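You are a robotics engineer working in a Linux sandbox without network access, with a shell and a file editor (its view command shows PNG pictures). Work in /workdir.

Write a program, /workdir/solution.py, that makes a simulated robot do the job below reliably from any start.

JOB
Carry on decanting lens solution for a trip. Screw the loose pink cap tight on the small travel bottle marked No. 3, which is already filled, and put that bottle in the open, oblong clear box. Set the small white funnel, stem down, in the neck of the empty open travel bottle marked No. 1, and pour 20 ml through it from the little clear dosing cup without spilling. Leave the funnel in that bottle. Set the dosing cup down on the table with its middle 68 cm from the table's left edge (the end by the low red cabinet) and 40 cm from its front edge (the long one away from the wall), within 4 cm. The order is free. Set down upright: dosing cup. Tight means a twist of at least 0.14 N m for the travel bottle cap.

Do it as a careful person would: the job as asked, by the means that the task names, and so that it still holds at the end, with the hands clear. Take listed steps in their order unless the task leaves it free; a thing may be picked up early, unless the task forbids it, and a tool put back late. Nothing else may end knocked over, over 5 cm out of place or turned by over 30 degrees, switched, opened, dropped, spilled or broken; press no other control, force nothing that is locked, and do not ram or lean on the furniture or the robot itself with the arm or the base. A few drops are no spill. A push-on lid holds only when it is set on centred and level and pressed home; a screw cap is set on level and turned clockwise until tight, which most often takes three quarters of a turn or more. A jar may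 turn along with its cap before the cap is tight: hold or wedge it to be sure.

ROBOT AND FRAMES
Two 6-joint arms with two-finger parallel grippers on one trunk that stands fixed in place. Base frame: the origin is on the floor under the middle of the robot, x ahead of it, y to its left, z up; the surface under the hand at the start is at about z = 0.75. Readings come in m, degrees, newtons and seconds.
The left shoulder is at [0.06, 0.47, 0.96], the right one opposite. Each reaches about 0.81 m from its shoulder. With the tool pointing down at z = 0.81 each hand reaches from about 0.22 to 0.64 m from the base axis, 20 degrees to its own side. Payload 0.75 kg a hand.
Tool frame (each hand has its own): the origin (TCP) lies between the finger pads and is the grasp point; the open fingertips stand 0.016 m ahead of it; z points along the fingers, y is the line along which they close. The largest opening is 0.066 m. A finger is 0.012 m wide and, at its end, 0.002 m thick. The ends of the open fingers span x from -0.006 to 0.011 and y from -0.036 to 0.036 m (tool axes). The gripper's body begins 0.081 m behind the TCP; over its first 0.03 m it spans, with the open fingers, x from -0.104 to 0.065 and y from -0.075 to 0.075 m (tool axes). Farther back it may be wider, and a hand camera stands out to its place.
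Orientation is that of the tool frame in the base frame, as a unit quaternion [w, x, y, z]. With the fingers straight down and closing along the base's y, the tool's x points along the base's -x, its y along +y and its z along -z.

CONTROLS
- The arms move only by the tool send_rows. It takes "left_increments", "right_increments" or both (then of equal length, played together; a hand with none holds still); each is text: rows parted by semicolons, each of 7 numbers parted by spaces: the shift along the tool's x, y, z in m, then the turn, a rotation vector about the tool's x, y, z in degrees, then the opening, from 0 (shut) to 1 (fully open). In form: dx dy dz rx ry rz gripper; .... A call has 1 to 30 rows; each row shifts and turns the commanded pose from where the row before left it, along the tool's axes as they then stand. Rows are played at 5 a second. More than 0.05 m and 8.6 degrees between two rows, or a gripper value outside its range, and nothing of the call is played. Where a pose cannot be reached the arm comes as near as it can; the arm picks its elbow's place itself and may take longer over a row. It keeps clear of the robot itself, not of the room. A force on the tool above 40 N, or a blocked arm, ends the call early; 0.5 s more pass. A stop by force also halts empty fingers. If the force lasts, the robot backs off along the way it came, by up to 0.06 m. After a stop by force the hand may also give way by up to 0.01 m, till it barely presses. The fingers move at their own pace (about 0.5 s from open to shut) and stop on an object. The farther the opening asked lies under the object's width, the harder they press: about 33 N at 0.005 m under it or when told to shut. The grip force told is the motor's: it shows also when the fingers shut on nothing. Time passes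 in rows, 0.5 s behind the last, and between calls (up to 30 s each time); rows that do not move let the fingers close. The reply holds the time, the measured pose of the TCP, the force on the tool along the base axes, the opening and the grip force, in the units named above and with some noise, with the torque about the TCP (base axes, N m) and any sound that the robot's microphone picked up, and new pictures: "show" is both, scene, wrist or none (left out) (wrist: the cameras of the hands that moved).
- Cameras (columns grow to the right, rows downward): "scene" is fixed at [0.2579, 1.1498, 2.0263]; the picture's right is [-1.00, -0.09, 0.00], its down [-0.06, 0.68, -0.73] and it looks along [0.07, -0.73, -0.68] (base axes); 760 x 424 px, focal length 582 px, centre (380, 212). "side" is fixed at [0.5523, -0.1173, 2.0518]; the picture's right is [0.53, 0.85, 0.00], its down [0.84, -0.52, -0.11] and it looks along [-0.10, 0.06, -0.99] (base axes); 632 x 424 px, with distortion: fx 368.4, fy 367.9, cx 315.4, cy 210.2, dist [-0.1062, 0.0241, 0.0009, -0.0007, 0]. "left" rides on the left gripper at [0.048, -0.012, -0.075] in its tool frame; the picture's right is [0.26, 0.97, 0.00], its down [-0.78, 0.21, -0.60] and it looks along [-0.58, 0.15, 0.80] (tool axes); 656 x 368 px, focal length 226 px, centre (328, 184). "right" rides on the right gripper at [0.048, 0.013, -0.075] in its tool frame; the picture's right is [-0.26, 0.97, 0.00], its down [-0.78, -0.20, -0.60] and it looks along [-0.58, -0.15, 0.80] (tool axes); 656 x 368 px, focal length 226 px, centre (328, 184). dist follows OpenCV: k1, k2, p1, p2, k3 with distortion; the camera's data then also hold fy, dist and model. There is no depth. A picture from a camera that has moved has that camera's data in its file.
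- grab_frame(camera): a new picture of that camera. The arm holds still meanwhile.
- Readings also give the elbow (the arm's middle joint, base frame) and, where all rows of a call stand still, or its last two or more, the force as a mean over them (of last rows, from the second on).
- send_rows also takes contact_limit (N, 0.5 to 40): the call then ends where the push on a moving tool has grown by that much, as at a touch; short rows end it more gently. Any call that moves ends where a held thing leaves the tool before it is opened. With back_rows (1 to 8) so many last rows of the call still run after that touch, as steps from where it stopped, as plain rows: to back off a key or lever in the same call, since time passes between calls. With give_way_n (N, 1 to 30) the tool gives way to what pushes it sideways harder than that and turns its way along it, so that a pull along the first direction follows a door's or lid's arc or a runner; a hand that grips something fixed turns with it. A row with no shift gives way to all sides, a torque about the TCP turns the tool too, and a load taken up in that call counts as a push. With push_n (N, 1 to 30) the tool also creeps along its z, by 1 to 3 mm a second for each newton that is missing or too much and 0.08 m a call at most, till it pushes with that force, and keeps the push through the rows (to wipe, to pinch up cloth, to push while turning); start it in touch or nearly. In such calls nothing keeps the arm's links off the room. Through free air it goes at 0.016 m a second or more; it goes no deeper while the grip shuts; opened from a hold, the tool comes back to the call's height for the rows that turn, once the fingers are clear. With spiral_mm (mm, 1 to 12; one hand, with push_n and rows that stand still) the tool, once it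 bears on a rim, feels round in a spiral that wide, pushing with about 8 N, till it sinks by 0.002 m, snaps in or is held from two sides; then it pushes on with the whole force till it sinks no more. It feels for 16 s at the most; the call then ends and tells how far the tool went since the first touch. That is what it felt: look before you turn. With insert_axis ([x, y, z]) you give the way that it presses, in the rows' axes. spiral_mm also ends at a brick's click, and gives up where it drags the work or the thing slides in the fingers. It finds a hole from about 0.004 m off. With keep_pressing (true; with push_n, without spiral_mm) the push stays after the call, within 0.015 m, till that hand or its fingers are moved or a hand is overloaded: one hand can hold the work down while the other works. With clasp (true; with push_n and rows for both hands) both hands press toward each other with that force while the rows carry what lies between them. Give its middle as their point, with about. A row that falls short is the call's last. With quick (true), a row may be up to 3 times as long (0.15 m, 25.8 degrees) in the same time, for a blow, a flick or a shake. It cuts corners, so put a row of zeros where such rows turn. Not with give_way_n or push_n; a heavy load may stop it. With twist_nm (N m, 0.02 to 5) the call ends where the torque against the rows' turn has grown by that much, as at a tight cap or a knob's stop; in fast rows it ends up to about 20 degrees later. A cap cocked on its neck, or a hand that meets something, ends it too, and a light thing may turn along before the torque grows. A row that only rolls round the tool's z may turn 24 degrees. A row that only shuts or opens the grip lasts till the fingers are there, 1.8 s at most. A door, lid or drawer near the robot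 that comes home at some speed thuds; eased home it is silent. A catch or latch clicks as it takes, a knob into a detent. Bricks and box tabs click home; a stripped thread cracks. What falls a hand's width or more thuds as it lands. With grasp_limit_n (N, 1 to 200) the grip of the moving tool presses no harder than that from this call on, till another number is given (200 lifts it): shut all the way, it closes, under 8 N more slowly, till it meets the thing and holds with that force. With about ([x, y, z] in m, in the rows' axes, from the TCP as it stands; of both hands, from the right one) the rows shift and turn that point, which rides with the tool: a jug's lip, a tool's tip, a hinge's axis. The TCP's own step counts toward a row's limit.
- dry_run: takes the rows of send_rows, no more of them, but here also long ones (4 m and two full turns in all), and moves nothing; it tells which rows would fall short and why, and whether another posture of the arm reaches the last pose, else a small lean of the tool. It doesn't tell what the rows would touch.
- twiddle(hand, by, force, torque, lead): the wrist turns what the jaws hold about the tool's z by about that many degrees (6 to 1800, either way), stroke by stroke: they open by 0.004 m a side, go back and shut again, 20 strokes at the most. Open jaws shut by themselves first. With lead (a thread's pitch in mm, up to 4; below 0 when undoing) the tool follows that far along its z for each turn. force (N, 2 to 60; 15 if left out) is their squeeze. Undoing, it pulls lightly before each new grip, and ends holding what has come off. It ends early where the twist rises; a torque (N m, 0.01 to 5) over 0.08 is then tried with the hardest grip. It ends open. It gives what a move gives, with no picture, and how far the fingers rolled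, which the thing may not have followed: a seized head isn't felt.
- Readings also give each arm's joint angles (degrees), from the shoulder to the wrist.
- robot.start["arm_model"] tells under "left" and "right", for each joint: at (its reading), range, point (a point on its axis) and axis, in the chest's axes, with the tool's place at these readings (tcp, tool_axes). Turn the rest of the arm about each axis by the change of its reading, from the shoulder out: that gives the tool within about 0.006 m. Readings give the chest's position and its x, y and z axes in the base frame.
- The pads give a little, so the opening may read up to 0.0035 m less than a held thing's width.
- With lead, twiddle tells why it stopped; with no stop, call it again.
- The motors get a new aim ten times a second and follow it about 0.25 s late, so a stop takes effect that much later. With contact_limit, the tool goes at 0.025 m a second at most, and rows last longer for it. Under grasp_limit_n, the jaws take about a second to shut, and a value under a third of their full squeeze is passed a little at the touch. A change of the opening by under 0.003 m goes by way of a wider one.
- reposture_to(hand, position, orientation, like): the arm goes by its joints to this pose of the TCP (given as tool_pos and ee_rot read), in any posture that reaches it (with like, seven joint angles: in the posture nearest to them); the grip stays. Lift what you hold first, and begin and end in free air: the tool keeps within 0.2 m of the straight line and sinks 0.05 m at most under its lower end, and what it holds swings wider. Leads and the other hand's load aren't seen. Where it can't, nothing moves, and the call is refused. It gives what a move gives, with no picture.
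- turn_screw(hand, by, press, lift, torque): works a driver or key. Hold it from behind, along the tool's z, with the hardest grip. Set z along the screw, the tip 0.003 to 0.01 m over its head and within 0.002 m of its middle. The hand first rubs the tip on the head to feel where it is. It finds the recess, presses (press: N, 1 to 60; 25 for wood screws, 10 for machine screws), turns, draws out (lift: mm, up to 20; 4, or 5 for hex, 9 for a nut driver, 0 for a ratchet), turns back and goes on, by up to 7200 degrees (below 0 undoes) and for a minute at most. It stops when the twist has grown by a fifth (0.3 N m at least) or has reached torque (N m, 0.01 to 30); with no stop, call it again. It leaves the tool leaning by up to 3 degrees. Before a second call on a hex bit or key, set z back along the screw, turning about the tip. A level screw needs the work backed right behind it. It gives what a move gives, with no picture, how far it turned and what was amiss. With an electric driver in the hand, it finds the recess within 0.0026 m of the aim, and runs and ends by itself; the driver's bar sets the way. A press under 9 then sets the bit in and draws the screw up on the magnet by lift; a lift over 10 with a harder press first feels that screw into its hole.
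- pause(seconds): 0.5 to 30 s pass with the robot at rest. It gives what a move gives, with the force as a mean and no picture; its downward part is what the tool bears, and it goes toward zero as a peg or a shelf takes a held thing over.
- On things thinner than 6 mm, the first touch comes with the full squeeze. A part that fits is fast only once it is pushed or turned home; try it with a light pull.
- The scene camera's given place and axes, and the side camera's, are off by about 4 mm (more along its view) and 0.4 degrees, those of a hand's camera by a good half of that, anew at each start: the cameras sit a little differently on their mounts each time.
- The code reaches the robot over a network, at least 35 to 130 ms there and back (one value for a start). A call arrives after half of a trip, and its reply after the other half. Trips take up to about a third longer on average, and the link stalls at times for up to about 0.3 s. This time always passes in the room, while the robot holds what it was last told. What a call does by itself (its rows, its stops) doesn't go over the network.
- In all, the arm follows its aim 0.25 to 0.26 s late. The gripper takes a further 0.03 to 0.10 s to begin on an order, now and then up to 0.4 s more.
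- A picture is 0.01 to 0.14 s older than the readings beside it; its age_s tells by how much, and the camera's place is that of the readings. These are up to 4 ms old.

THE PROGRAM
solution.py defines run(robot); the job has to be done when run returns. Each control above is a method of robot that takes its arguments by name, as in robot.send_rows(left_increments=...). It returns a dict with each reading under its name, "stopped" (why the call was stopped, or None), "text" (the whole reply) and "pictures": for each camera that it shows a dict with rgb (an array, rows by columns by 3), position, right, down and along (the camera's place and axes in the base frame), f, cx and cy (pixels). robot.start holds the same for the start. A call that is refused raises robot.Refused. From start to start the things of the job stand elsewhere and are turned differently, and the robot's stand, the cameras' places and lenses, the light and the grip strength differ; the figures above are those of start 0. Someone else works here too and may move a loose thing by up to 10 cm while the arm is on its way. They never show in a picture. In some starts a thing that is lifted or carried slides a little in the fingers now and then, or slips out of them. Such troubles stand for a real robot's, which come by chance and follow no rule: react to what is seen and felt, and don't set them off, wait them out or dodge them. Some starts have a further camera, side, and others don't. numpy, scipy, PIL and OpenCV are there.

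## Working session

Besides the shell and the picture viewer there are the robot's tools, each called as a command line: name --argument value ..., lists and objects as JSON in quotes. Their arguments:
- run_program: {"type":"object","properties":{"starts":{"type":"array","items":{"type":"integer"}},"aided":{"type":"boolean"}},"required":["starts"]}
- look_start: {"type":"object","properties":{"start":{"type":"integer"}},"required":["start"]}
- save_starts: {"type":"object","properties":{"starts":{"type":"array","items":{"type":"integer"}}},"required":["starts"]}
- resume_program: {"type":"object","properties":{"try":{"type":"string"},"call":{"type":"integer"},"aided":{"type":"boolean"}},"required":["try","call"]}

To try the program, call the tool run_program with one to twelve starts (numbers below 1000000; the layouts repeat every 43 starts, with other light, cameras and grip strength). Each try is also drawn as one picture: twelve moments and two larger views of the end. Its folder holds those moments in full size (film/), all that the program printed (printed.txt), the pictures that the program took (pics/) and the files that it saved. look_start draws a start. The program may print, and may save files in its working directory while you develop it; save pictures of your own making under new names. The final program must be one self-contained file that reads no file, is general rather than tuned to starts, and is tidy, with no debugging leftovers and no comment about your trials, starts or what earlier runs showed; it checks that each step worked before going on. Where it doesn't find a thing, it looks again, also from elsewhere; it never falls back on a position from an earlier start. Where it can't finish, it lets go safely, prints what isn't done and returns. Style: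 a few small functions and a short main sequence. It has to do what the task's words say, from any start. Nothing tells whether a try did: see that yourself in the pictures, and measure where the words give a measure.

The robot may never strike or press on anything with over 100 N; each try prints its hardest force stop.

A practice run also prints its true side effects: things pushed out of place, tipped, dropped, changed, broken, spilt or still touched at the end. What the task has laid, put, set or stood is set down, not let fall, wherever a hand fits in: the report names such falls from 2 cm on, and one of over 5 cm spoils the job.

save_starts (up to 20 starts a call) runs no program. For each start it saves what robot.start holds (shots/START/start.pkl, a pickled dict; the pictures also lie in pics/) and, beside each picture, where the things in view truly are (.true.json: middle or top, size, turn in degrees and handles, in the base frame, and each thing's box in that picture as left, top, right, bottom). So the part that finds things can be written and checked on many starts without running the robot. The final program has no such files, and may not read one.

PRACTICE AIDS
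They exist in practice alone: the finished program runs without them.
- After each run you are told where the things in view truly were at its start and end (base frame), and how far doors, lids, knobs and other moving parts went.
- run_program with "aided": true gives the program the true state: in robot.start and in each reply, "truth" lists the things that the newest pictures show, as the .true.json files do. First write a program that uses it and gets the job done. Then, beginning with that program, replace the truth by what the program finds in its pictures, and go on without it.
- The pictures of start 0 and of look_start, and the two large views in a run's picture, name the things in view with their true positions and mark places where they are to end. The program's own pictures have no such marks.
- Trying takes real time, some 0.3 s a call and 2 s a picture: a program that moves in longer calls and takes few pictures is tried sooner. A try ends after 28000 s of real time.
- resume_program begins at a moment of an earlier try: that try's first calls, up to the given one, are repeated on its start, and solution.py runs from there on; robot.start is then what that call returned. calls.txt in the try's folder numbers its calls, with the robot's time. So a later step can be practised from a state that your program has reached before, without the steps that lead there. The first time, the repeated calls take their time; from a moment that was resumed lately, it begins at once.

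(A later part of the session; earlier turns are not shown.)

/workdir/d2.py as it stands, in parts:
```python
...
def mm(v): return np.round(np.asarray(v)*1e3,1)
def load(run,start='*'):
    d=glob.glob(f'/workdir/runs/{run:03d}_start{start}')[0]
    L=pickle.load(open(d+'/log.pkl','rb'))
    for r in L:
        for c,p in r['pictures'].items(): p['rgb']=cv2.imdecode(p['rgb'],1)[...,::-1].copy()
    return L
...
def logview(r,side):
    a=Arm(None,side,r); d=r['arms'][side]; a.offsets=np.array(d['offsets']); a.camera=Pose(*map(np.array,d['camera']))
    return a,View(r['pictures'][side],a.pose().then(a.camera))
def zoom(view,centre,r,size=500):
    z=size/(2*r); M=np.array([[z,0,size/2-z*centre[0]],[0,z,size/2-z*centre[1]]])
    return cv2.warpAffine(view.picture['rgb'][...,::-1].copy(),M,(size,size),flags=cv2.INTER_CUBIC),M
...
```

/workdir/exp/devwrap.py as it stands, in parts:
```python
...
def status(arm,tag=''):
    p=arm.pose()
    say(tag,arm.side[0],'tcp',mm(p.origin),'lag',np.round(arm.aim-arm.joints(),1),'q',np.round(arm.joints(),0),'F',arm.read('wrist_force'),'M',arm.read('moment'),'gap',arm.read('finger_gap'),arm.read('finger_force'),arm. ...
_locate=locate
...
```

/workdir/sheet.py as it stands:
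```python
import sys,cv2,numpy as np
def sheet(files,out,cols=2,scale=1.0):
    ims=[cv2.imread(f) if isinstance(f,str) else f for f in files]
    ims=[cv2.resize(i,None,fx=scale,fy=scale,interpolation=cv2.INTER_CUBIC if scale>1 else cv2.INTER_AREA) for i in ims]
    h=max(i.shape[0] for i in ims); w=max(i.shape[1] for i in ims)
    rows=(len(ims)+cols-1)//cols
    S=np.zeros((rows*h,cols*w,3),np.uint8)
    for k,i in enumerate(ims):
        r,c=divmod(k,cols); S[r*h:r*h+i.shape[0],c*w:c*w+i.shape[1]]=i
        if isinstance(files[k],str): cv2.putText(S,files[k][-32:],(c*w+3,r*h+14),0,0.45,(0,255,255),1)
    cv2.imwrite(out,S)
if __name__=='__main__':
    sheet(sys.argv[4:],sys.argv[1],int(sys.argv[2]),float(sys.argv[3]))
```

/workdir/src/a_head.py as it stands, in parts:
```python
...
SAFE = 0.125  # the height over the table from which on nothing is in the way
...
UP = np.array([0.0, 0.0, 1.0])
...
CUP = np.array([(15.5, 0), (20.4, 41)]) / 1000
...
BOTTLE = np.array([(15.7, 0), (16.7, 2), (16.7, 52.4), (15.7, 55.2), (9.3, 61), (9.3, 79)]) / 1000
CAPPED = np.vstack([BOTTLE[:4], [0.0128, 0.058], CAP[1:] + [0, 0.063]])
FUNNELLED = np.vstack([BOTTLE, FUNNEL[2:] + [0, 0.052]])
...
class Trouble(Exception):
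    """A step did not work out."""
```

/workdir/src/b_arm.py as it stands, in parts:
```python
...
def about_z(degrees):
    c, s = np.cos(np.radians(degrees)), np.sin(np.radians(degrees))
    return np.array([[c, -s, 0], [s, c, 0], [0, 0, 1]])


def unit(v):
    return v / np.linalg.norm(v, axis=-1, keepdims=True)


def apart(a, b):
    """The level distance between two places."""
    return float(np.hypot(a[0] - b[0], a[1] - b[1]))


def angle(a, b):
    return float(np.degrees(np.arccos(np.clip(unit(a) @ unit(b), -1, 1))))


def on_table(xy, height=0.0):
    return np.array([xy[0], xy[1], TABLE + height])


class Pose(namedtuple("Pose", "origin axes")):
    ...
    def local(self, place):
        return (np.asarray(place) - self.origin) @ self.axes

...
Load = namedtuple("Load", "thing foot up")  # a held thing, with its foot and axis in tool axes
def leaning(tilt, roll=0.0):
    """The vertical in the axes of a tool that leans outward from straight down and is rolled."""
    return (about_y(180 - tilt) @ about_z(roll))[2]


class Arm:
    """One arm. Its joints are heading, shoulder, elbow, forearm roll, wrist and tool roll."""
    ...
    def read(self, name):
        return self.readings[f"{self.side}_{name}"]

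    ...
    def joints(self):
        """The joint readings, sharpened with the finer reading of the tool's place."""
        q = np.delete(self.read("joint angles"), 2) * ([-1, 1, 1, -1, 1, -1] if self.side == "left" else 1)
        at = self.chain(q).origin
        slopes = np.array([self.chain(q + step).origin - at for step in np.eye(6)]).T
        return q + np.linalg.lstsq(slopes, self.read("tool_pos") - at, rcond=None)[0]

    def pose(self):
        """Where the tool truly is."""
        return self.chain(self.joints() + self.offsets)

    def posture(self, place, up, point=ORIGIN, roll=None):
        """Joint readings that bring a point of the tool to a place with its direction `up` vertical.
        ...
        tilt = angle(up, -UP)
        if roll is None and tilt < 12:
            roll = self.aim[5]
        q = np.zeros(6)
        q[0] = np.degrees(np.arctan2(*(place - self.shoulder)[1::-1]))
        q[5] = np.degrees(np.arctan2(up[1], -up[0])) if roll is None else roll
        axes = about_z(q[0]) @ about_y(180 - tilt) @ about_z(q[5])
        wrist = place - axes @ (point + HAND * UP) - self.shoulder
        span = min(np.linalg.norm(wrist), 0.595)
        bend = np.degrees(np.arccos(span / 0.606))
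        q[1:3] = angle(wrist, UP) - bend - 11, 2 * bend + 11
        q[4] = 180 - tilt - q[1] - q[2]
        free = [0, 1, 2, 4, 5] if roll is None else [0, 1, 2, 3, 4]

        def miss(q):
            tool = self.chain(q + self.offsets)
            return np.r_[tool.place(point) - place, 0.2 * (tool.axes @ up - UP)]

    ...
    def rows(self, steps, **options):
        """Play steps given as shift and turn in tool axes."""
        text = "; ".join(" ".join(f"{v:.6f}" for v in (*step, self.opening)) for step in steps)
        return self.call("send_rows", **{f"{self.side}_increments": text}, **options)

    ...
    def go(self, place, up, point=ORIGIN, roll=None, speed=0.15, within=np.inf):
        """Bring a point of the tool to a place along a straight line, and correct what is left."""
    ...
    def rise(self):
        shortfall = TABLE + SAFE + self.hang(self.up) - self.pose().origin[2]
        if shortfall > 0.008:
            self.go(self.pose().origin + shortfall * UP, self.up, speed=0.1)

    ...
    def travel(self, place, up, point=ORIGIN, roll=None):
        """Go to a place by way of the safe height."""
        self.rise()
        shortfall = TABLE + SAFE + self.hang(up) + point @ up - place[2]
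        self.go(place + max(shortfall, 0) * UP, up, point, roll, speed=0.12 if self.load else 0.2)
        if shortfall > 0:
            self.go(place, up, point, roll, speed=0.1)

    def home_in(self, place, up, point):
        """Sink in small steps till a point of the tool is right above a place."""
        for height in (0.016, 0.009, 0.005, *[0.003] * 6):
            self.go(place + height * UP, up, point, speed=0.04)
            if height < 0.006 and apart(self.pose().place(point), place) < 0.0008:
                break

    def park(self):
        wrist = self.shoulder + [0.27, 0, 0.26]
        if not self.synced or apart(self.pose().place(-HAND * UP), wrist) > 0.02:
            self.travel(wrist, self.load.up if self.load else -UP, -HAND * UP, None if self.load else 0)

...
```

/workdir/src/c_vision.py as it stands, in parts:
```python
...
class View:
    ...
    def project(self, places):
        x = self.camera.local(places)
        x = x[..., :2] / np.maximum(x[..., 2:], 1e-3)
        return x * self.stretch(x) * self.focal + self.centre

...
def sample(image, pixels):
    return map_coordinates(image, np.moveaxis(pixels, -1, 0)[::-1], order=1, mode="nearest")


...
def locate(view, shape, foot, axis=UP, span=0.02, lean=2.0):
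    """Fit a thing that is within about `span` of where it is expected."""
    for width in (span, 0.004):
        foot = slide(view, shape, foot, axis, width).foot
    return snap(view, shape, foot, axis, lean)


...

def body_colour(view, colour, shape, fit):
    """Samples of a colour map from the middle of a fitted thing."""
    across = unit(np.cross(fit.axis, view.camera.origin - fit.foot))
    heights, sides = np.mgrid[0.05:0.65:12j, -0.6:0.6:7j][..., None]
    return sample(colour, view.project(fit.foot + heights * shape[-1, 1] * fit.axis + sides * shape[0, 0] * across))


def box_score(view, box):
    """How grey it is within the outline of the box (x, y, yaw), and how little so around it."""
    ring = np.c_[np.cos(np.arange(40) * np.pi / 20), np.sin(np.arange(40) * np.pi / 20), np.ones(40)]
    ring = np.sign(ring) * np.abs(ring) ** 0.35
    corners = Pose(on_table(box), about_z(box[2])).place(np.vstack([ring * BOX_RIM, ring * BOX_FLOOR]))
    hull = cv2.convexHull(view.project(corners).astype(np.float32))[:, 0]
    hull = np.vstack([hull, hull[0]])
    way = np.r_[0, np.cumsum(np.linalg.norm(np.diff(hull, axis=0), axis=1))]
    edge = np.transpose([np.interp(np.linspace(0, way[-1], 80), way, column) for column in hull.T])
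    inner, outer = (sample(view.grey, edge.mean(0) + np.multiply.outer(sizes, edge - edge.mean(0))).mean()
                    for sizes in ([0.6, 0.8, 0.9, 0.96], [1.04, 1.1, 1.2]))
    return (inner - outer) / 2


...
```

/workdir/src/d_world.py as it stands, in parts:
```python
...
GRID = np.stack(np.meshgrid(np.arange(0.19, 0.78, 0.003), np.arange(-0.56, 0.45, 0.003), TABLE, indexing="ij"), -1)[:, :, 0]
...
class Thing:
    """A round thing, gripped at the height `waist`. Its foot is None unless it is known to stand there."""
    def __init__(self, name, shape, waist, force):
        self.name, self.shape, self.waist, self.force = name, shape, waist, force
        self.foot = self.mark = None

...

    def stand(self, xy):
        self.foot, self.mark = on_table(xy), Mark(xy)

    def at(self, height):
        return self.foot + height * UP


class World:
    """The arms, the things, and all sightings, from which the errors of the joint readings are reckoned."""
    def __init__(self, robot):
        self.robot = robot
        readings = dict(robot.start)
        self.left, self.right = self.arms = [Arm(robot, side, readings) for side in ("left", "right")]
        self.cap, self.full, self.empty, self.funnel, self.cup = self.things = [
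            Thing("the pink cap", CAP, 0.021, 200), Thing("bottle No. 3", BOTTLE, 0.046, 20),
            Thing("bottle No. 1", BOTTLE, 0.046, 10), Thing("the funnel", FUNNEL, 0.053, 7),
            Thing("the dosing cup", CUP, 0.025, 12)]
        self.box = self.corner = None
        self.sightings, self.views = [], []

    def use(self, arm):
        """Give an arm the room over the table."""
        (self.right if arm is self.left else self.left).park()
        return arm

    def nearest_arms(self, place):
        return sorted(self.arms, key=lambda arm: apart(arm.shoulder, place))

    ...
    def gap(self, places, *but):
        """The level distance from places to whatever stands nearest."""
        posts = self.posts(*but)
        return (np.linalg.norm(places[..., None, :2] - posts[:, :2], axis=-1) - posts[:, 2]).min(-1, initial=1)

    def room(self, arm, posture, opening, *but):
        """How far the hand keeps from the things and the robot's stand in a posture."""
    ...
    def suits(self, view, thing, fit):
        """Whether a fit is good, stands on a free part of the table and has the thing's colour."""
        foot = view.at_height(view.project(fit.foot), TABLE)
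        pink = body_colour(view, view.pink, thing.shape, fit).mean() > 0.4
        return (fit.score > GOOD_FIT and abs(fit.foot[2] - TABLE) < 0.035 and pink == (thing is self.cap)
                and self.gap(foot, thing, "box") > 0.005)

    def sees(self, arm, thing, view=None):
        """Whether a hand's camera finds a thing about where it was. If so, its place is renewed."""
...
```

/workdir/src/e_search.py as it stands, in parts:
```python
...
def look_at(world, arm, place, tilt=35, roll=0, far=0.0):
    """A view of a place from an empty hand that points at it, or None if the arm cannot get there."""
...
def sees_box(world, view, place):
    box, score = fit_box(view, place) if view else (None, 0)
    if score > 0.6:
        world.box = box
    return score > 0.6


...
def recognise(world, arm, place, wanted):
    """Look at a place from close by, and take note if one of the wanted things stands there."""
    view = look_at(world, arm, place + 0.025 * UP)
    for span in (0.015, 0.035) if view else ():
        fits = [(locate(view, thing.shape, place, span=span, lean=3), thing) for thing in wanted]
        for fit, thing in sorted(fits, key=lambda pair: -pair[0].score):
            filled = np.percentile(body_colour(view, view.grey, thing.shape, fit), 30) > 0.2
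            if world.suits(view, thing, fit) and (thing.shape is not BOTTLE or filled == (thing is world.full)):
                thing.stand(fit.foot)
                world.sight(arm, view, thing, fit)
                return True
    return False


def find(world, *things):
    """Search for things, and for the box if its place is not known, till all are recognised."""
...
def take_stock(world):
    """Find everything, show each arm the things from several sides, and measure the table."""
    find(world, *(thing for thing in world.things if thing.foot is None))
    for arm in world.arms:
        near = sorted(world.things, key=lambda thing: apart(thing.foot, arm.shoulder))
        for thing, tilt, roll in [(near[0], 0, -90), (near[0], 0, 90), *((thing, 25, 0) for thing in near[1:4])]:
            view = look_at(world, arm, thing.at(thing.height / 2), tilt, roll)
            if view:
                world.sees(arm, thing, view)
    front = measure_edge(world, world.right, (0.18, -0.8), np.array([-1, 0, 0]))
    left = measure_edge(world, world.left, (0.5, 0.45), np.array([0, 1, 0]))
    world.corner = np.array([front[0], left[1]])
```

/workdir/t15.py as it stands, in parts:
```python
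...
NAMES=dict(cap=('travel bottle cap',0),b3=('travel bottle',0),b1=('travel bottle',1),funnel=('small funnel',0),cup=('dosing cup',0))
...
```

View /workdir/runs/018_start23/fits0.jpg

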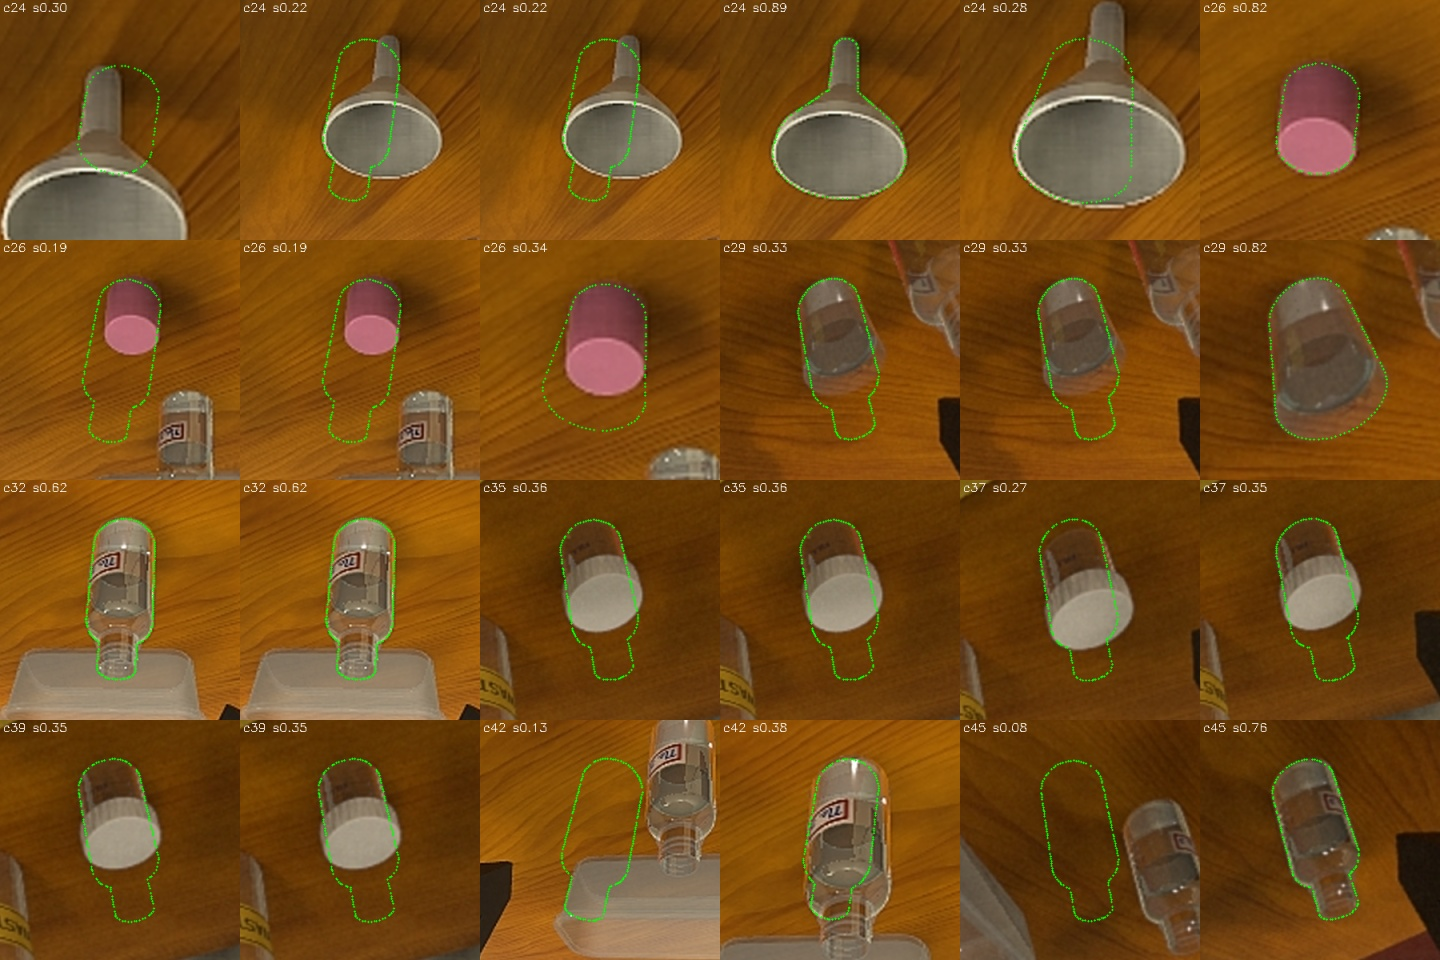

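```bash
cd /workdir; cat > t17.py <<'E'
from d2 import *
from t15 import NAMES
from plot import grid
ims=[]; R={'b1':[],'b3':[]}
def feats(v,f):
    rgb=cv2.GaussianBlur(v.rgb,(0,0),0.8); ratio=rgb[...,2]/(rgb[...,0]+1)
    toward=unit((v.camera.origin-f.foot)*[1,1,0]); across=np.cross(toward,UP)
    h,a=np.mgrid[0.002:0.010:5j,-0.7:0.7:7j][...,None]
    foot=np.median(sample(ratio,v.project(f.foot+h*f.axis+0.0167*(np.cos(a)*toward+np.sin(a)*across))))
    return np.percentile(body_colour(v,v.grey,BOTTLE,f),30),np.percentile(body_colour(v,ratio,BOTTLE,f),30),foot
for run,ss in ((18,(0,3,23,31)),(17,(1,4,5,7,11,13,16,28))):
  for s in ss:
    L=load(run,s); T={n:on_table([t for t in L[0]['truth'] if t['name']==a][i]['centre']) for n,(a,i) in NAMES.items()}
    for k,r in enumerate(L[1:],1):
        for side in set(r['pictures'])&{'left','right'}:
            a,v=logview(r,side)
            for n in ('b1','b3'):
                loc=a.pose().local(T[n]+0.04*UP)
                if np.hypot(*loc[:2])<0.04 and loc[2]<0.2:
                    f=locate(v,BOTTLE,T[n],span=0.015,lean=3)
                    if f.score>0.5:
                        F=feats(v,f); R[n].append(F)
                        if (s,k)==(23,45): print(n,F,mm(f.foot-T[n]),f.score)
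for n in R:
    print(n,len(R[n])); print(np.percentile(R[n],[0,10,50,90,100],axis=0).T.round(2))
E
python3 t17.py
```

```text
b1 21
[[-1.   -1.   -0.98  0.46  0.97]
 [ 0.17  0.18  0.24  0.41  0.49]
 [ 0.09  0.11  0.15  0.25  0.38]]
b3 18
[[0.32 0.64 1.   1.   1.  ]
 [0.4  0.43 0.57 0.65 0.7 ]
 [0.41 0.47 0.66 0.79 0.83]]
```

```bash
cd /workdir; python3 - <<'E'
s=open('t17.py').read()
a=s.index('def feats'); b=s.index('for run')
s=s[:a]+'''def feats(v,f):
    toward=unit((v.camera.origin-f.foot)*[1,1,0]); across=np.cross(toward,UP)
    h,a=np.mgrid[0.002:0.010:5j,-0.7:0.7:7j][...,None]
    P=v.project(f.foot+h*f.axis+0.0167*(np.cos(a)*toward+np.sin(a)*across))
    t=np.linspace(-2,2,20)[:,None]; Q=v.project(f.foot+0.024*(np.cos(t)*toward+np.sin(t)*across))
    g=lambda c,P:np.median(sample(v.rgb[...,c],P))
    return g(2,P)/g(0,P)-g(2,Q)/g(0,Q),(g(2,P)-g(2,Q))/g(0,Q),(g(2,P)-g(2,Q))/(g(0,Q)-g(2,Q)),g(2,Q)/g(0,Q)
'''+s[b:]
open('t17.py','w').write(s)
E
python3 t17.py
```

```text
b1 21
[[0.03 0.07 0.09 0.25 0.35]
 [0.03 0.05 0.07 0.23 0.37]
 [0.03 0.06 0.07 0.23 0.38]
 [0.02 0.03 0.06 0.07 0.1 ]]
b3 18
[[0.39 0.43 0.63 0.76 0.8 ]
 [0.36 0.43 0.64 0.76 0.8 ]
 [0.37 0.45 0.66 0.79 0.85]
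 [0.03 0.03 0.03 0.06 0.06]]
```

```bash
cd /workdir; python3 - <<'E'
s=open('t17.py').read()
s=s.replace("if (s,k)==(23,45): print(n,F,mm(f.foot-T[n]),f.score)","""if (n=='b1' and F[0]>0.15) or (n=='b3' and F[0]<0.56):
                            im,M=zoom(v,v.project(f.foot+0.04*f.axis),55,260); cv2.putText(im,'%s s%d c%d %.2f'%(n,s,k,F[0]),(3,14),0,0.5,(255,255,255)); ims.append(im)""")+"\ngrid(ims,6,'v/a.png')"
open('t17.py','w').write(s)
E
python3 t17.py >/dev/null; python3 - <<'E'
import sys; sys.path.insert(0,'/workdir')
from d2 import *
L=load(18,23); r=L[45]; print(list(r['pictures'])); side=list(r['pictures'])[0]; a,v=logview(r,side); print(mm(a.pose().origin),mm(a.pose().local([0.448,-0.11,0.79])))
f=locate(v,BOTTLE,on_table([0.448,-0.11]),span=.02,lean=3); print(mm(f.foot),f.score,np.percentile(body_colour(v,v.grey,BOTTLE,f),30))
E
```

```text
['right']
[388.3 109.9 891.6] [ 191.5 -159.8   -7.6]
[ 444.6 -110.9  741. ] 0.0 0.0
```

View /workdir/v/a.png

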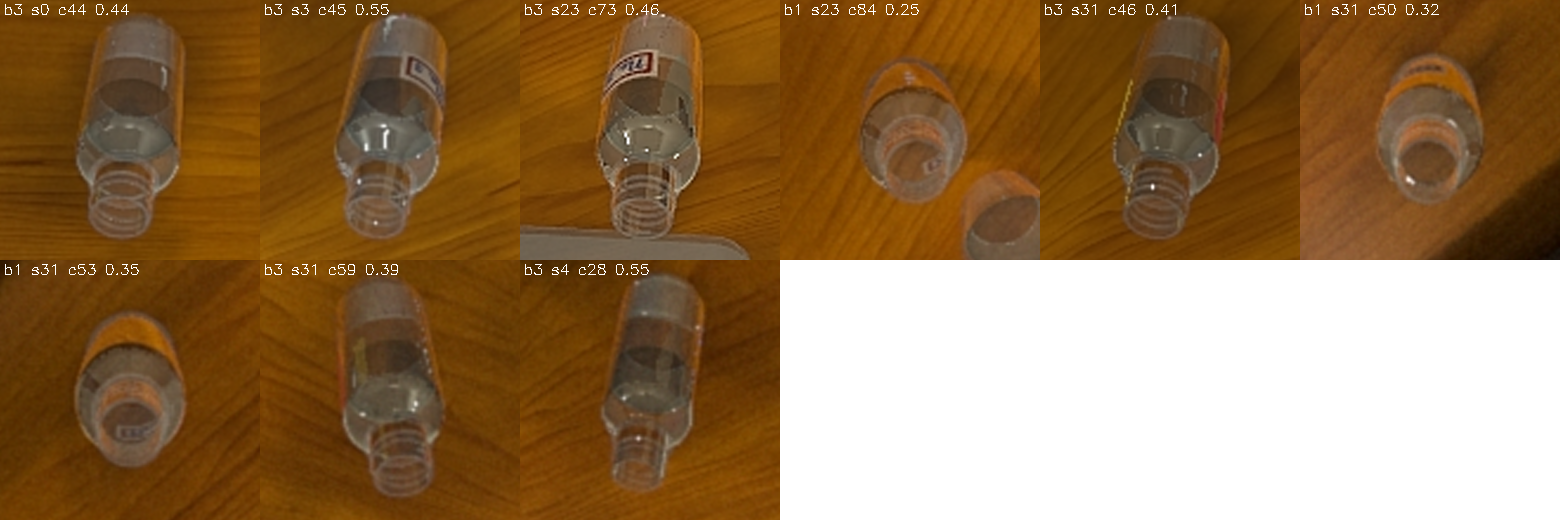

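```bash
cd /workdir; python3 - <<'E'
p='src/c_vision.py'; s=open(p).read()
a=s.index('def body_colour'); b=s.index('def box_score')
s=s[:a]+'''def foot_colour(view, colour, shape, fit):
    """The median of a colour map over the lowest part of a fitted thing."""
    across = unit(np.cross(fit.axis, view.camera.origin - fit.foot))
    heights, turns = np.mgrid[0.004:0.012:5j, -0.7:0.7:7j][..., None]
    around = np.cos(turns) * np.cross(across, fit.axis) + np.sin(turns) * across
    return np.median(sample(colour, view.project(fit.foot + heights * fit.axis + 0.9 * shape[0, 0] * around)))


'''+s[b:]
open(p,'w').write(s)

p='src/b_arm.py'; s=open(p).read()
s=s.replace('''        span = min(np.linalg.norm(wrist), 0.595)
''','''        if np.linalg.norm(wrist) > 0.615:
            return None
        span = min(np.linalg.norm(wrist), 0.595)
''')
open(p,'w').write(s)

p='src/d_world.py'; s=open(p).read()
s=s.replace('''        self.box = self.corner = None
        self.sightings, self.views = [], []
''','''        self.capped = Thing("the capped bottle", CAPPED, 0.078, 200)
        self.funnelled = Thing("the bottle with the funnel", FUNNELLED, 0.046, 10)
        self.box = self.bare = self.corner = None
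        self.sightings = []

    def join(self, part, bottle, whole):
        """From now on, a bottle and the part on it are one thing."""
        self.things = [whole] + [thing for thing in self.things if thing not in (part, bottle)]
        whole.foot, whole.mark = bottle.foot, bottle.mark
''')
s=s.replace("pink = body_colour(view, view.pink, thing.shape, fit).mean() > 0.4","pink = foot_colour(view, view.pink, thing.shape, fit) > 0.5")
open(p,'w').write(s)

p='src/e_search.py'; s=open(p).read()
s=s.replace("filled = np.percentile(body_colour(view, view.grey, thing.shape, fit), 30) > 0.2","filled = foot_colour(view, view.grey, thing.shape, fit) > -0.4")
s=s.replace('''        for thing, tilt, roll in [(near[0], 0, -90), (near[0], 0, 90), *((thing, 25, 0) for thing in near[1:4])]:
            view = look_at(world, arm, thing.at(thing.height / 2), tilt, roll)
            if view:
                world.sees(arm, thing, view)
''','''        for middle, tilt, roll in [(near[0], 0, -90), (near[0], 0, 90), *((thing, 25, 0) for thing in near[1:4])]:
            view = look_at(world, arm, middle.at(0.025), tilt, roll)
            for thing in world.things:
                if view and apart(thing.foot, middle.foot) < 0.22 and sample(view.free, view.project([thing.foot]))[0]:
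                    world.sees(arm, thing, view)
    for thing in world.things:
        thing.foot = on_table(thing.mark.xy)
''')
open(p,'w').write(s)
E
cat > src/f_handling.py <<'E'
# ---------------------------------------------------------------- handling

APPROACH = 0.07  # the last stretch to a thing, along the fingers
STILL = np.zeros(6)

Grip = namedtuple("Grip", "arm up roll")


def grips(arms, tilts):
    return [Grip(arm, leaning(tilt), roll) for tilt in tilts for arm in arms
            for roll in ((None,) if tilt else (0, -60, 60, -120, 120))]


def workable(world, grip, thing, foot, *but):
    """Whether a hand has the reach and the room to take a thing from a place or to put it there."""
    arm, up, roll = grip
    stations = [(on_table(foot, SAFE + 0.11), 0)] + [(foot + thing.waist * UP, t * APPROACH) for t in (0, 0.5, 1)]
    return all(world.room(arm, arm.posture(place, up, back * UP, roll), thing.opening, thing, *but) > 0.005
               for place, back in stations)


def first_workable(world, choice, thing, foot, *but):
    return next((grip for grip in choice if workable(world, grip, thing, foot, *but)), None)


def free_spot(world, thing, near, usable):
    """The nearest bare spot of the table that is usable, even if it is missed by a little."""
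    bare = cv2.erode(world.bare.astype(np.uint8), np.ones((19, 19)), borderValue=0) > 0
    spots = GRID[::5, ::5][(bare & (world.gap(GRID, thing) > thing.width / 2 + 0.03))[::5, ::5]]
    for spot in sorted(spots, key=lambda spot: apart(spot, near)):
        if all(usable(spot + about_z(turn) @ [0.01, 0, 0]) for turn in (0, 90, 180, 270)):
            return spot
    raise Trouble(f"there is no room for {thing.name}")


def check_load(arm, view=None):
    """Make sure that the hand still has its load, and see how it sits between the fingers."""
    thing, foot, up = arm.load
    view, tool = view or arm.view(), arm.pose()
    if arm.read("finger_gap") < 0.5 * thing.width - 0.004:
        arm.load = None
        raise Trouble(f"{thing.name} is not in the hand")
    fit = locate(view, thing.shape, tool.place(foot), tool.axes @ up, span=0.008, lean=6)
    if fit.score > 0.35:
        arm.load = Load(thing, tool.local(fit.foot), fit.axis @ tool.axes)
    return fit.score > 0.35


def pick(world, grip, thing):
    arm, up, roll = grip
    view = look_at(world, arm, thing.at(thing.height / 2), 25)
    if not (view and world.sees(arm, thing, view)):
        raise Trouble(f"{thing.name} is no longer where it was")
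    arm.travel(thing.at(thing.waist), up, APPROACH * UP, roll)
    if not world.sees(arm, thing):
        raise Trouble(f"{thing.name} is no longer where it was")
    arm.grip(thing.opening)
    arm.go(thing.at(thing.waist), up, 0.03 * UP, speed=0.06)
    arm.go(thing.at(thing.waist), up, 0.002 * UP, speed=0.04, within=0.0015)
    arm.load, thing.foot = Load(thing, arm.pose().local(thing.foot) * [1, 0, 1], up), None
    arm.grip(0, thing.force)
    arm.rise()
    check_load(arm)


def release(arm):
    """Open the fingers and draw them back the way they came."""
    arm.grip(arm.load.thing.opening)
    arm.load = None
    arm.go(arm.pose().origin, arm.up, APPROACH * UP, speed=0.06)
    arm.grip(0.066)


def set_down(world, arm, foot, roll=None):
    thing = arm.load.thing
    world.use(arm).travel(foot + 0.025 * UP, arm.load.up, arm.load.foot, roll)
    check_load(arm)
    for height, speed in ((0.008, 0.05), (-0.002, 0.025)):
        arm.go(foot + height * UP, arm.load.up, arm.load.foot, speed=speed)
    release(arm)
    thing.stand(foot)


def put_aside(world, arm, usable=lambda spot: True):
    """Stand the load on the nearest usable spot."""
    thing, held = arm.load.thing, Grip(arm, arm.load.up, None)
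    spot = free_spot(world, thing, arm.pose().origin, lambda spot: workable(world, held, thing, spot) and usable(spot))
    set_down(world, arm, spot)
    if not world.sees(arm, thing):
        raise Trouble(f"{thing.name} is not standing where it was put")


def shift(world, thing, usable):
    """Move a thing to the nearest usable spot, unless it stands on one."""
    if not usable(thing.foot):
        choice = [grip for grip in grips(world.nearest_arms(thing.foot), (25, 15, 35, 0, 45))
                  if workable(world, grip, thing, thing.foot)]
        spot = free_spot(world, thing, thing.foot, lambda spot: usable(spot) and first_workable(world, choice, thing, spot))
        grip = first_workable(world, choice, thing, spot)
        pick(world, grip, thing)
        set_down(world, grip.arm, spot)
        if not world.sees(grip.arm, thing):
            raise Trouble(f"{thing.name} is not standing where it was put")


def take(world, thing, choice, serves=lambda grip: True):
    """Get a thing into a hand, with one of a choice of grips that serves for what comes next."""
    choice = list(filter(serves, choice))
    for arm in world.arms:
        if arm.load and serves(Grip(arm, arm.load.up, None)):
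            return arm
        if arm.load:
            put_aside(world, arm, lambda spot: first_workable(world, choice, thing, spot))
    shift(world, thing, lambda spot: first_workable(world, choice, thing, spot))
    grip = first_workable(world, choice, thing, thing.foot)
    if not grip:
        raise Trouble(f"there is no way to grip {thing.name}")
    pick(world, grip, thing)
    return grip.arm


def hover(world, arm, target, heights, back=0.0, roll=None):
    """Bring the load over a target, or `back` short of it, and see both. A moved target is sought anew."""
    for again in (True, False):
        for height in heights:
            place = target.at(height) + back * unit((arm.shoulder - target.foot) * [1, 1, 0])
            world.use(arm).go(place, arm.load.up, arm.load.foot, roll, speed=0.12)
            view = arm.view()
            check_load(arm, view)
            if not world.sees(arm, target, view):
                break
        else:
            return
        if again:
            find(world, target)
    raise Trouble(f"cannot see {target.name} from above")
E
cat > src/g_job.py <<'E'
# ---------------------------------------------------------------- the job

TIGHT = 0.25  # N m on the wrist's reading, which has the joint's friction in it
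CUP_GOAL = np.array([0.40, -0.68])  # from the table's front left corner
POUR_ROLLS = (0, 20, 32, 40, 47, 54, 61, 68, 75, 83, 91, 100, 110, 122, 136, 150)


def screw_cap_on(world):
    arm, bottle = world.left, world.full
    shift(world, bottle, lambda spot: workable(world, Grip(arm, -UP, 0), world.capped, spot, bottle))
    take(world, world.cap, grips([arm], [0]))
    hover(world, arm, bottle, (0.15, 0.115), roll=-160)
    arm.home_in(bottle.at(0.083), -UP, arm.load.foot)
    arm.go(bottle.at(0.07), -UP, arm.load.foot, speed=0.03)
    arm.rows([STILL] * 6, push_n=5)
    arm.rows([[0, 0, 0, 0, 0, 15]] * 21, push_n=6)
    cap = arm.load
    arm.load = Load(world.capped, cap.foot + 0.064 * UP, -UP)
    arm.go(arm.pose().origin + 0.02 * UP, -UP, speed=0.05)
    arm.rise()
    if not check_load(arm):
        arm.load = cap
        raise Trouble("the cap's thread did not take")
    world.join(world.cap, bottle, world.capped)
    world.capped.foot = None


def tighten_cap(world):
    """The right hand holds the bottle in the air while the left one turns the cap."""
    left, right = take(world, world.capped, grips([world.left], [0]), lambda grip: grip.arm is world.left), world.right
    left.travel(np.array([0.33, 0.12, 1.0]), -UP, roll=-60)
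    check_load(left)
    body = left.pose().place(left.load.foot + 0.026 * left.load.up)
    for back, speed in ((0.12, 0.15), (0.06, 0.1), (0, 0.05)):
        right.go(body, leaning(90), back * UP, speed=speed, within=0.003)
    right.grip(0, 200)
    held = abs(right.read("finger_gap") - world.capped.width) < 0.008
    tight = held and any(left.rows([[0, 0, 0, 0, 0, 2.5]] * 30, twist_nm=TIGHT)["stopped"] for _ in range(3))
    left.aim, left.synced = left.joints(), False
    right.grip(0.066)
    right.go(right.pose().origin, leaning(90), 0.12 * UP, speed=0.1)
    right.park()
    if not tight:
        raise Trouble("the cap did not come tight")


def pack_bottle(world):
    bottle = world.capped
    arm = take(world, bottle, grips(world.nearest_arms(world.box), (25, 35, 15, 45, 0, 50)),
               lambda grip: workable(world, grip, bottle, on_table(world.box), "box"))
    short = 0.06 * unit((arm.shoulder - on_table(world.box)) * [1, 1, 0])
    arm.travel(on_table(world.box, SAFE + 0.02) + short, arm.load.up, arm.load.foot)
    if not sees_box(world, arm.view(), world.box):
        raise Trouble("the box is no longer where it was")
    set_down(world, arm, on_table(world.box, 0.002))
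    view = arm.view()
    if sample(view.pink, view.project(bottle.at(0.078) + np.mgrid[-1:1:5j, -1:1:5j, 0:1].T * 0.01)).mean() < 0.3:
        raise Trouble("the bottle is not in the box")
    world.things.remove(bottle)


def seat_funnel(world):
    funnel, bottle = world.funnel, world.empty
    arm = take(world, funnel, grips(world.nearest_arms(bottle.foot), (35, 28, 42, 20, 12.5)),
               lambda grip: workable(world, grip, funnel, bottle.at(0.052), bottle))
    hover(world, arm, bottle, (0.12, 0.095))
    _, tip, up = arm.load
    arm.home_in(bottle.at(0.08), up, tip)
    arm.go(bottle.at(0.07), up, tip, speed=0.025)
    check_load(arm)
    if np.linalg.norm(arm.load.foot - tip) > 0.005:
        raise Trouble("the funnel's stem missed the neck")
    for height in (0.062, 0.054):
        arm.go(bottle.at(height), up, tip, speed=0.025)
    release(arm)
    world.join(funnel, bottle, world.funnelled)
    if not world.sees(arm, world.funnelled):
        raise Trouble("the funnel is not in the bottle")


def tipped(load, roll):
    """With the hand rolled: the vertical and the cup's lip in tool axes, and the lip's height over the funnel."""
    up = about_z(roll) @ load.up
    downhill = load.up * (up @ load.up) - up
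    lip = load.foot + CUP[-1, 1] * load.up + CUP[-1, 0] * downhill / max(np.linalg.norm(downhill), 0.3)
    return up, lip, np.interp(angle(up, load.up), [0, 20, 35, 70], [0.06, 0.05, 0.036, 0.026])


def pour(world):
    cup, bottle = world.cup, world.funnelled
    arm = take(world, cup, grips(world.nearest_arms(cup.foot), (55, 50)),
               lambda grip: workable(world, grip, cup, bottle.at(SAFE), bottle))
    hover(world, arm, bottle, (0.15,), back=0.11)
    for roll in POUR_ROLLS:
        up, lip, height = tipped(arm.load, roll)
        arm.go(bottle.at(bottle.height + height), up, lip, speed=0.04 if roll else 0.1, within=0.003)
        arm.rows([STILL] * 3)
    arm.rows([STILL] * 15)
    for roll in (110, 70, 35, 0):
        up, lip, height = tipped(arm.load, roll)
        arm.go(bottle.at(bottle.height + height + 0.005), up, lip, speed=0.1)


def park_cup(world):
    cup, goal = world.cup, on_table(world.corner + CUP_GOAL)
    arm = take(world, cup, grips(world.nearest_arms(goal), (35, 25, 45, 15, 0)),
               lambda grip: workable(world, grip, cup, goal))
    set_down(world, arm, goal)
    if not world.sees(arm, cup) or apart(cup.foot, goal) > 0.025:
        raise Trouble("the cup is not standing at its place")


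def run(robot):
    world = World(robot)
    for step in (take_stock, screw_cap_on, tighten_cap, pack_bottle, seat_funnel, pour, park_cup):
        step(world)
    for arm in world.arms:
        arm.park()
E
python3 - <<'E'
p='/workdir/src/d_world.py'; s=open(p).read()
a=s.index('        self.foot = self.mark = None'); b=s.index('    def stand(')
s=s[:a]+'''        self.height, self.width = shape[-1, 1], 2 * shape[:, 0].max()
        self.opening = min(self.width + 0.024, 0.066)
        self.foot = self.mark = None

'''+s[b:]
open(p,'w').write(s)
E
cat > tplan.py <<'E'
from d2 import *
import time
A=pickle.load(open('layouts.pkl','rb')); L0=load(18,0)[0]
class R: start=L0
def world(P):
    w=World(R)
    for t,k in zip(w.things,('cap','b3','b1','funnel','cup')): t.stand(P[k])
    w.box=np.r_[P['box'],P['yaw']]; w.corner=P['cap']+[-.165,.26]; w.bare=(GRID[...,0]<P['cap'][0]+0.38)&(GRID[...,1]>P['cap'][1]-0.68)&(GRID[...,1]<P['cap'][1]+0.25)
    for a in w.arms: a.aim[5]=0
    return w
def name(g): return '%s%.0f%s'%(g.arm.side[0],angle(g.up,-UP),'' if not g.roll else '/%d'%g.roll)
OUT=[]
def pick(world,grip,thing):
    OUT.append(thing.name.split()[-1][:3]+':'+name(grip)); grip.arm.load=Load(thing,-thing.waist*grip.up,grip.up); grip.arm.at=thing.foot; thing.foot=None
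    if grip.roll is not None: grip.arm.aim[5]=grip.roll
def set_down(world,arm,foot,roll=None):
    OUT.append('->%.0f'%(100*apart(arm.at,foot))); arm.load.thing.stand(foot); arm.load=None
World.sees=lambda *a:True
Arm.pose=lambda a:Pose(a.at,np.eye(3))
def plan(w):
    arm,bottle=w.left,w.full
    shift(w,bottle,lambda spot:workable(w,Grip(arm,-UP,0),w.capped,spot,bottle))
    take(w,w.cap,grips([arm],[0])); w.join(w.cap,bottle,w.capped); w.capped.foot=None; arm.load=Load(w.capped,0.083*UP,-UP); arm.at=np.array([.33,.12,1]); arm.aim[5]=0
    b=w.capped; OUT.append('|')
    arm=take(w,b,grips(w.nearest_arms(w.box),(25,35,15,45,0,50)),lambda g:workable(w,g,b,on_table(w.box),'box')); arm.load=None; w.things.remove(b); OUT.append('|')
    arm=take(w,w.funnel,grips(w.nearest_arms(w.empty.foot),(35,28,42,20,12.5)),lambda g:workable(w,g,w.funnel,w.empty.at(0.052),w.empty)); arm.load=None; w.join(w.funnel,w.empty,w.funnelled); OUT.append('|')
    b=w.funnelled; arm=take(w,w.cup,grips(w.nearest_arms(w.cup.foot),(55,50)),lambda g:workable(w,g,w.cup,b.at(SAFE),b)); arm.at=b.foot
    rooms=[]
    for roll in POUR_ROLLS:
        up,lip,h=tipped(arm.load,roll); rooms.append(w.room(arm,arm.posture(b.at(b.height+h),up,lip),0.035))
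    OUT.append('room %.0f |'%(1e3*min(rooms))); goal=on_table(w.corner+CUP_GOAL)
    take(w,w.cup,grips(w.nearest_arms(goal),(35,25,45,15,0)),lambda g:workable(w,g,w.cup,goal))
if __name__=='__main__':
  for s,P in A.items():
    OUT.clear(); t0=time.time()
    try: plan(world(P))
    except Trouble as e: OUT.append('TROUBLE '+str(e))
    print(s,' '.join(OUT),'%.0fs'%(time.time()-t0))
E
python3 tplan.py
```

```text
Traceback (most recent call last):
  File "/workdir/tplan.py", line 36, in <module>
    try: plan(world(P))
         ~~~~^^^^^^^^^^
  File "/workdir/tplan.py", line 23, in plan
    take(w,w.cap,grips([arm],[0])); w.join(w.cap,bottle,w.capped); w.capped.foot=None; arm.load=Load(w.capped,0.083*UP,-UP); arm.at=np.array([.33,.12,1]); arm.aim[5]=0
    ~~~~^^^^^^^^^^^^^^^^^^^^^^^^^^
  File "<string>", line 907, in take
  File "<string>", line 840, in pick
  File "<string>", line 662, in look_at
  File "<string>", line 578, in use
  File "<string>", line 276, in park
  File "<string>", line 260, in travel
  File "<string>", line 250, in rise
  File "/workdir/tplan.py", line 19, in <lambda>
    Arm.pose=lambda a:Pose(a.at,np.eye(3))
                           ^^^^
AttributeError: 'Arm' object has no attribute 'at'
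```

```bash
cd /workdir; sed -i '1s/.*/exec(open("d2.py").read())/' tplan.py; python3 tplan.py
```

```text
0 cap:l0 | ->1 bot:r45 | fun:r35 | cup:r55 room 9 | 0s
1 3:l25 ->3 cap:l0 | ->1 bot:r35 | fun:l35 | cup:r55 room 9 | 0s
2 cap:l0 | ->2 bot:l45 | fun:r35 | cup:r55 room 9 | 0s
3 3:l25 ->3 cap:l0 | ->1 bot:r50 | fun:l28 | cup:r55 room 9 | 0s
4 3:l25 ->3 cap:l0 | ->1 bot:l35 | fun:r35 | cup:r55 room 9 | 0s
5 cap:l0 | ->1 bot:l45 | fun:r35 | cup:r0 ->4 cup:r55 room 9 | 0s
6 3:l25 ->3 cap:l0 | ->1 bot:l25 | fun:r35 | cup:r55 room 9 | TROUBLE there is no room for the dosing cup 3s
7 cap:l0 | ->1 bot:l45 | fun:r35 | cup:r55 room 9 | 0s
8 cap:l0 | ->1 bot:r25 | fun:l28 | cup:r55 room 9 | 0s
9 cap:l0 | ->1 bot:l25 | fun:l35 | cup:r55 room 9 | 0s
10 3:l25 ->5 cap:l0 | ->1 bot:r50 | fun:r35 | cup:r55 room 9 | 0s
11 3:l25 ->2 cap:l0/-60 | ->1 bot:r35 | fun:r35 | TROUBLE there is no room for the dosing cup 4s
12 cap:l0 | ->1 bot:r45 | fun:l13 | cup:r55 room 9 | 0s
13 3:r25 ->11 cap:l0 | ->1 bot:r45 | fun:r35 | cup:r55 room 9 | 0s
14 cap:l0 | ->4 bot:r45 | fun:r28 | cup:r55 room 9 | 0s
15 cap:l0 | ->1 bot:l35 | fun:l35 | cup:r55 room 9 | 0s
16 cap:l0 | ->1 bot:r45 | fun:r0/60 ->2 fun:r28 | cup:r55 room 9 | 0s
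17 cap:l0 | ->1 bot:l25 | fun:l35 | cup:r55 room 9 | 0s
18 cap:l0 | ->1 bot:l35 | fun:r35 | cup:r55 room 9 | 0s
19 cap:l0/-60 | ->6 bot:r35 | fun:r35 | cup:r55 room 9 | 0s
20 3:l25 ->2 cap:l0 | ->1 bot:l35 | fun:l35 | cup:r55 room 9 | 0s
21 cap:l0 | ->1 bot:r45 | fun:r35 | cup:r55 room 9 | 0s
22 cap:l0 | ->4 bot:r35 | fun:r35 | cup:r55 room 9 | 0s
23 cap:l0 | ->1 bot:l25 | fun:r35 | TROUBLE there is no room for the dosing cup 6s
25 cap:l0 | ->1 bot:r35 | fun:l35 | cup:r55 room 9 | 0s
26 cap:l0 | ->1 bot:l25 | fun:r35 | cup:r55 room 9 | 0s
27 cap:l0 | ->1 bot:r35 | fun:r35 | cup:r55 room 9 | 0s
28 3:l25 ->7 cap:l0 | ->1 bot:l45 | fun:l35 | cup:r55 room 9 | 0s
29 cap:l0/-60 | ->6 bot:r45 | fun:l35 | cup:r55 room 9 | 0s
30 3:l25 ->5 cap:l0 | ->1 bot:r45 | fun:r20 | cup:r55 room 9 | 0s
31 3:r25 ->12 cap:l0 | ->1 bot:r50 | fun:r35 | cup:r55 room 9 | 0s
32 cap:l0 | ->1 bot:l25 | fun:l0/-60 ->4 fun:r35 | cup:r55 room 9 | 1s
```

```bash
cd /workdir; cat > t18.py <<'E'
exec(open('tplan.py').read().split("if __name__")[0])
for s in (6,11,23,5):
    P=A[s]; w=world(P); print(s,{k:np.round(v,3) for k,v in P.items()})
    if s==6: w.things=[w.funnelled]; w.funnelled.stand(P['b1']); foot=on_table(P['goal'])
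    else: w.things=[w.empty,w.cup,w.funnel]; foot=w.cup.foot
    out=[]
    for g in grips([w.right],(0,15,25,35,45,55))+[Grip(w.right,leaning(t),r) for t in (25,45,55) for r in (-60,-30,30,60)]:
        out.append(name(g)+':'+','.join('%.0f'%(1e3*w.room(g.arm,g.arm.posture(foot+0.025*UP,g.up,b*UP,g.roll),0.065,w.cup)) for b in (0,.035,.07)))
    print('  ',' '.join(out).replace('-1000','x'))
E
python3 t18.py
```

```text
6 {'cap': array([0.33, 0.19]), 'b3': array([0.428, 0.036]), 'b1': array([ 0.477, -0.16 ]), 'funnel': array([0.288, 0.025]), 'cup': array([ 0.455, -0.365]), 'box': array([0.537, 0.054]), 'goal': array([ 0.565, -0.23 ]), 'yaw': np.float64(-78.0)}
   r0:12,29,39 r0/-60:16,33,44 r0/60:24,33,59 r0/-120:-7,27,62 r0/120:16,33,43 r15:-0,14,26 r25:-3,9,20 r35:-2,8,19 r45:-2,11,23 r55:3,16,28 r25/-60:25,41,53 r25/-30:10,20,33 r25/30:-14,3,12 r25/60:-7,2,14 r45/-60:x,x,x r45/-30:-8,4,15 r45/30:5,19,30 r45/60:x,x,x r55/-60:x,x,x r55/-30:x,x,x r55/30:x,x,x r55/60:x,x,x
11 {'cap': array([0.33, 0.14]), 'b3': array([0.491, 0.122]), 'b1': array([ 0.444, -0.189]), 'funnel': array([0.258, 0.12 ]), 'cup': array([ 0.467, -0.252]), 'box': array([ 0.499, -0.018]), 'goal': array([ 0.565, -0.28 ]), 'yaw': np.float64(6.0)}
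   r0:-11,-0,12 r0/-60:23,34,42 r0/60:10,20,26 r0/-120:14,23,32 r0/120:17,31,36 r15:-4,7,19 r25:2,14,26 r35:5,18,33 r45:6,20,39 r55:7,22,45 r25/-60:16,30,46 r25/-30:9,21,34 r25/30:-5,6,17 r25/60:-16,-4,6 r45/-60:x,x,x r45/-30:x,x,x r45/30:x,x,x r45/60:x,x,x r55/-60:x,x,x r55/-30:x,x,x r55/30:x,x,x r55/60:x,x,x
23 {'cap': array([0.33, 0.24]), 'b3': array([0.42 , 0.219]), 'b1': array([ 0.448, -0.11 ]), 'funnel': array([0.268, 0.025]), 'cup': array([ 0.505, -0.125]), 'box': array([0.531, 0.145]), 'goal': array([ 0.565, -0.18 ]), 'yaw': np.float64(-116.0)}
   r0:-2,4,12 r0/-60:-11,-2,10 r0/60:7,33,37 r0/-120:21,36,42 r0/120:-12,-4,6 r15:-15,-9,-2 r25:-21,-14,-8 r35:-24,-15,-8 r45:-24,-18,-8 r55:-23,-14,-4 r25/-60:-12,0,12 r25/-30:-21,-14,-3 r25/30:-17,-9,-6 r25/60:-12,2,7 r45/-60:x,x,x r45/-30:-24,-18,-10 r45/30:-24,-14,-4 r45/60:x,x,x r55/-60:x,x,x r55/-30:x,x,x r55/30:x,x,x r55/60:x,x,x
5 {'cap': array([0.28, 0.14]), 'b3': array([0.365, 0.043]), 'b1': array([ 0.302, -0.207]), 'funnel': array([0.285, 0.02 ]), 'cup': array([ 0.395, -0.254]), 'box': array([0.594, 0.005]), 'goal': array([ 0.515, -0.28 ]), 'yaw': np.float64(81.0)}
   r0:30,40,50 r0/-60:30,41,53 r0/60:31,55,82 r0/-120:22,56,87 r0/120:30,39,50 r15:18,28,38 r25:11,20,31 r35:5,14,26 r45:5,11,23 r55:5,13,26 r25/-60:x,28,44 r25/-30:12,23,36 r25/30:10,18,29 r25/60:x,19,28 r45/-60:x,x,x r45/-30:x,x,x r45/30:x,x,x r45/60:x,x,x r55/-60:x,x,x r55/-30:x,x,x r55/30:x,x,x r55/60:x,x,x
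```

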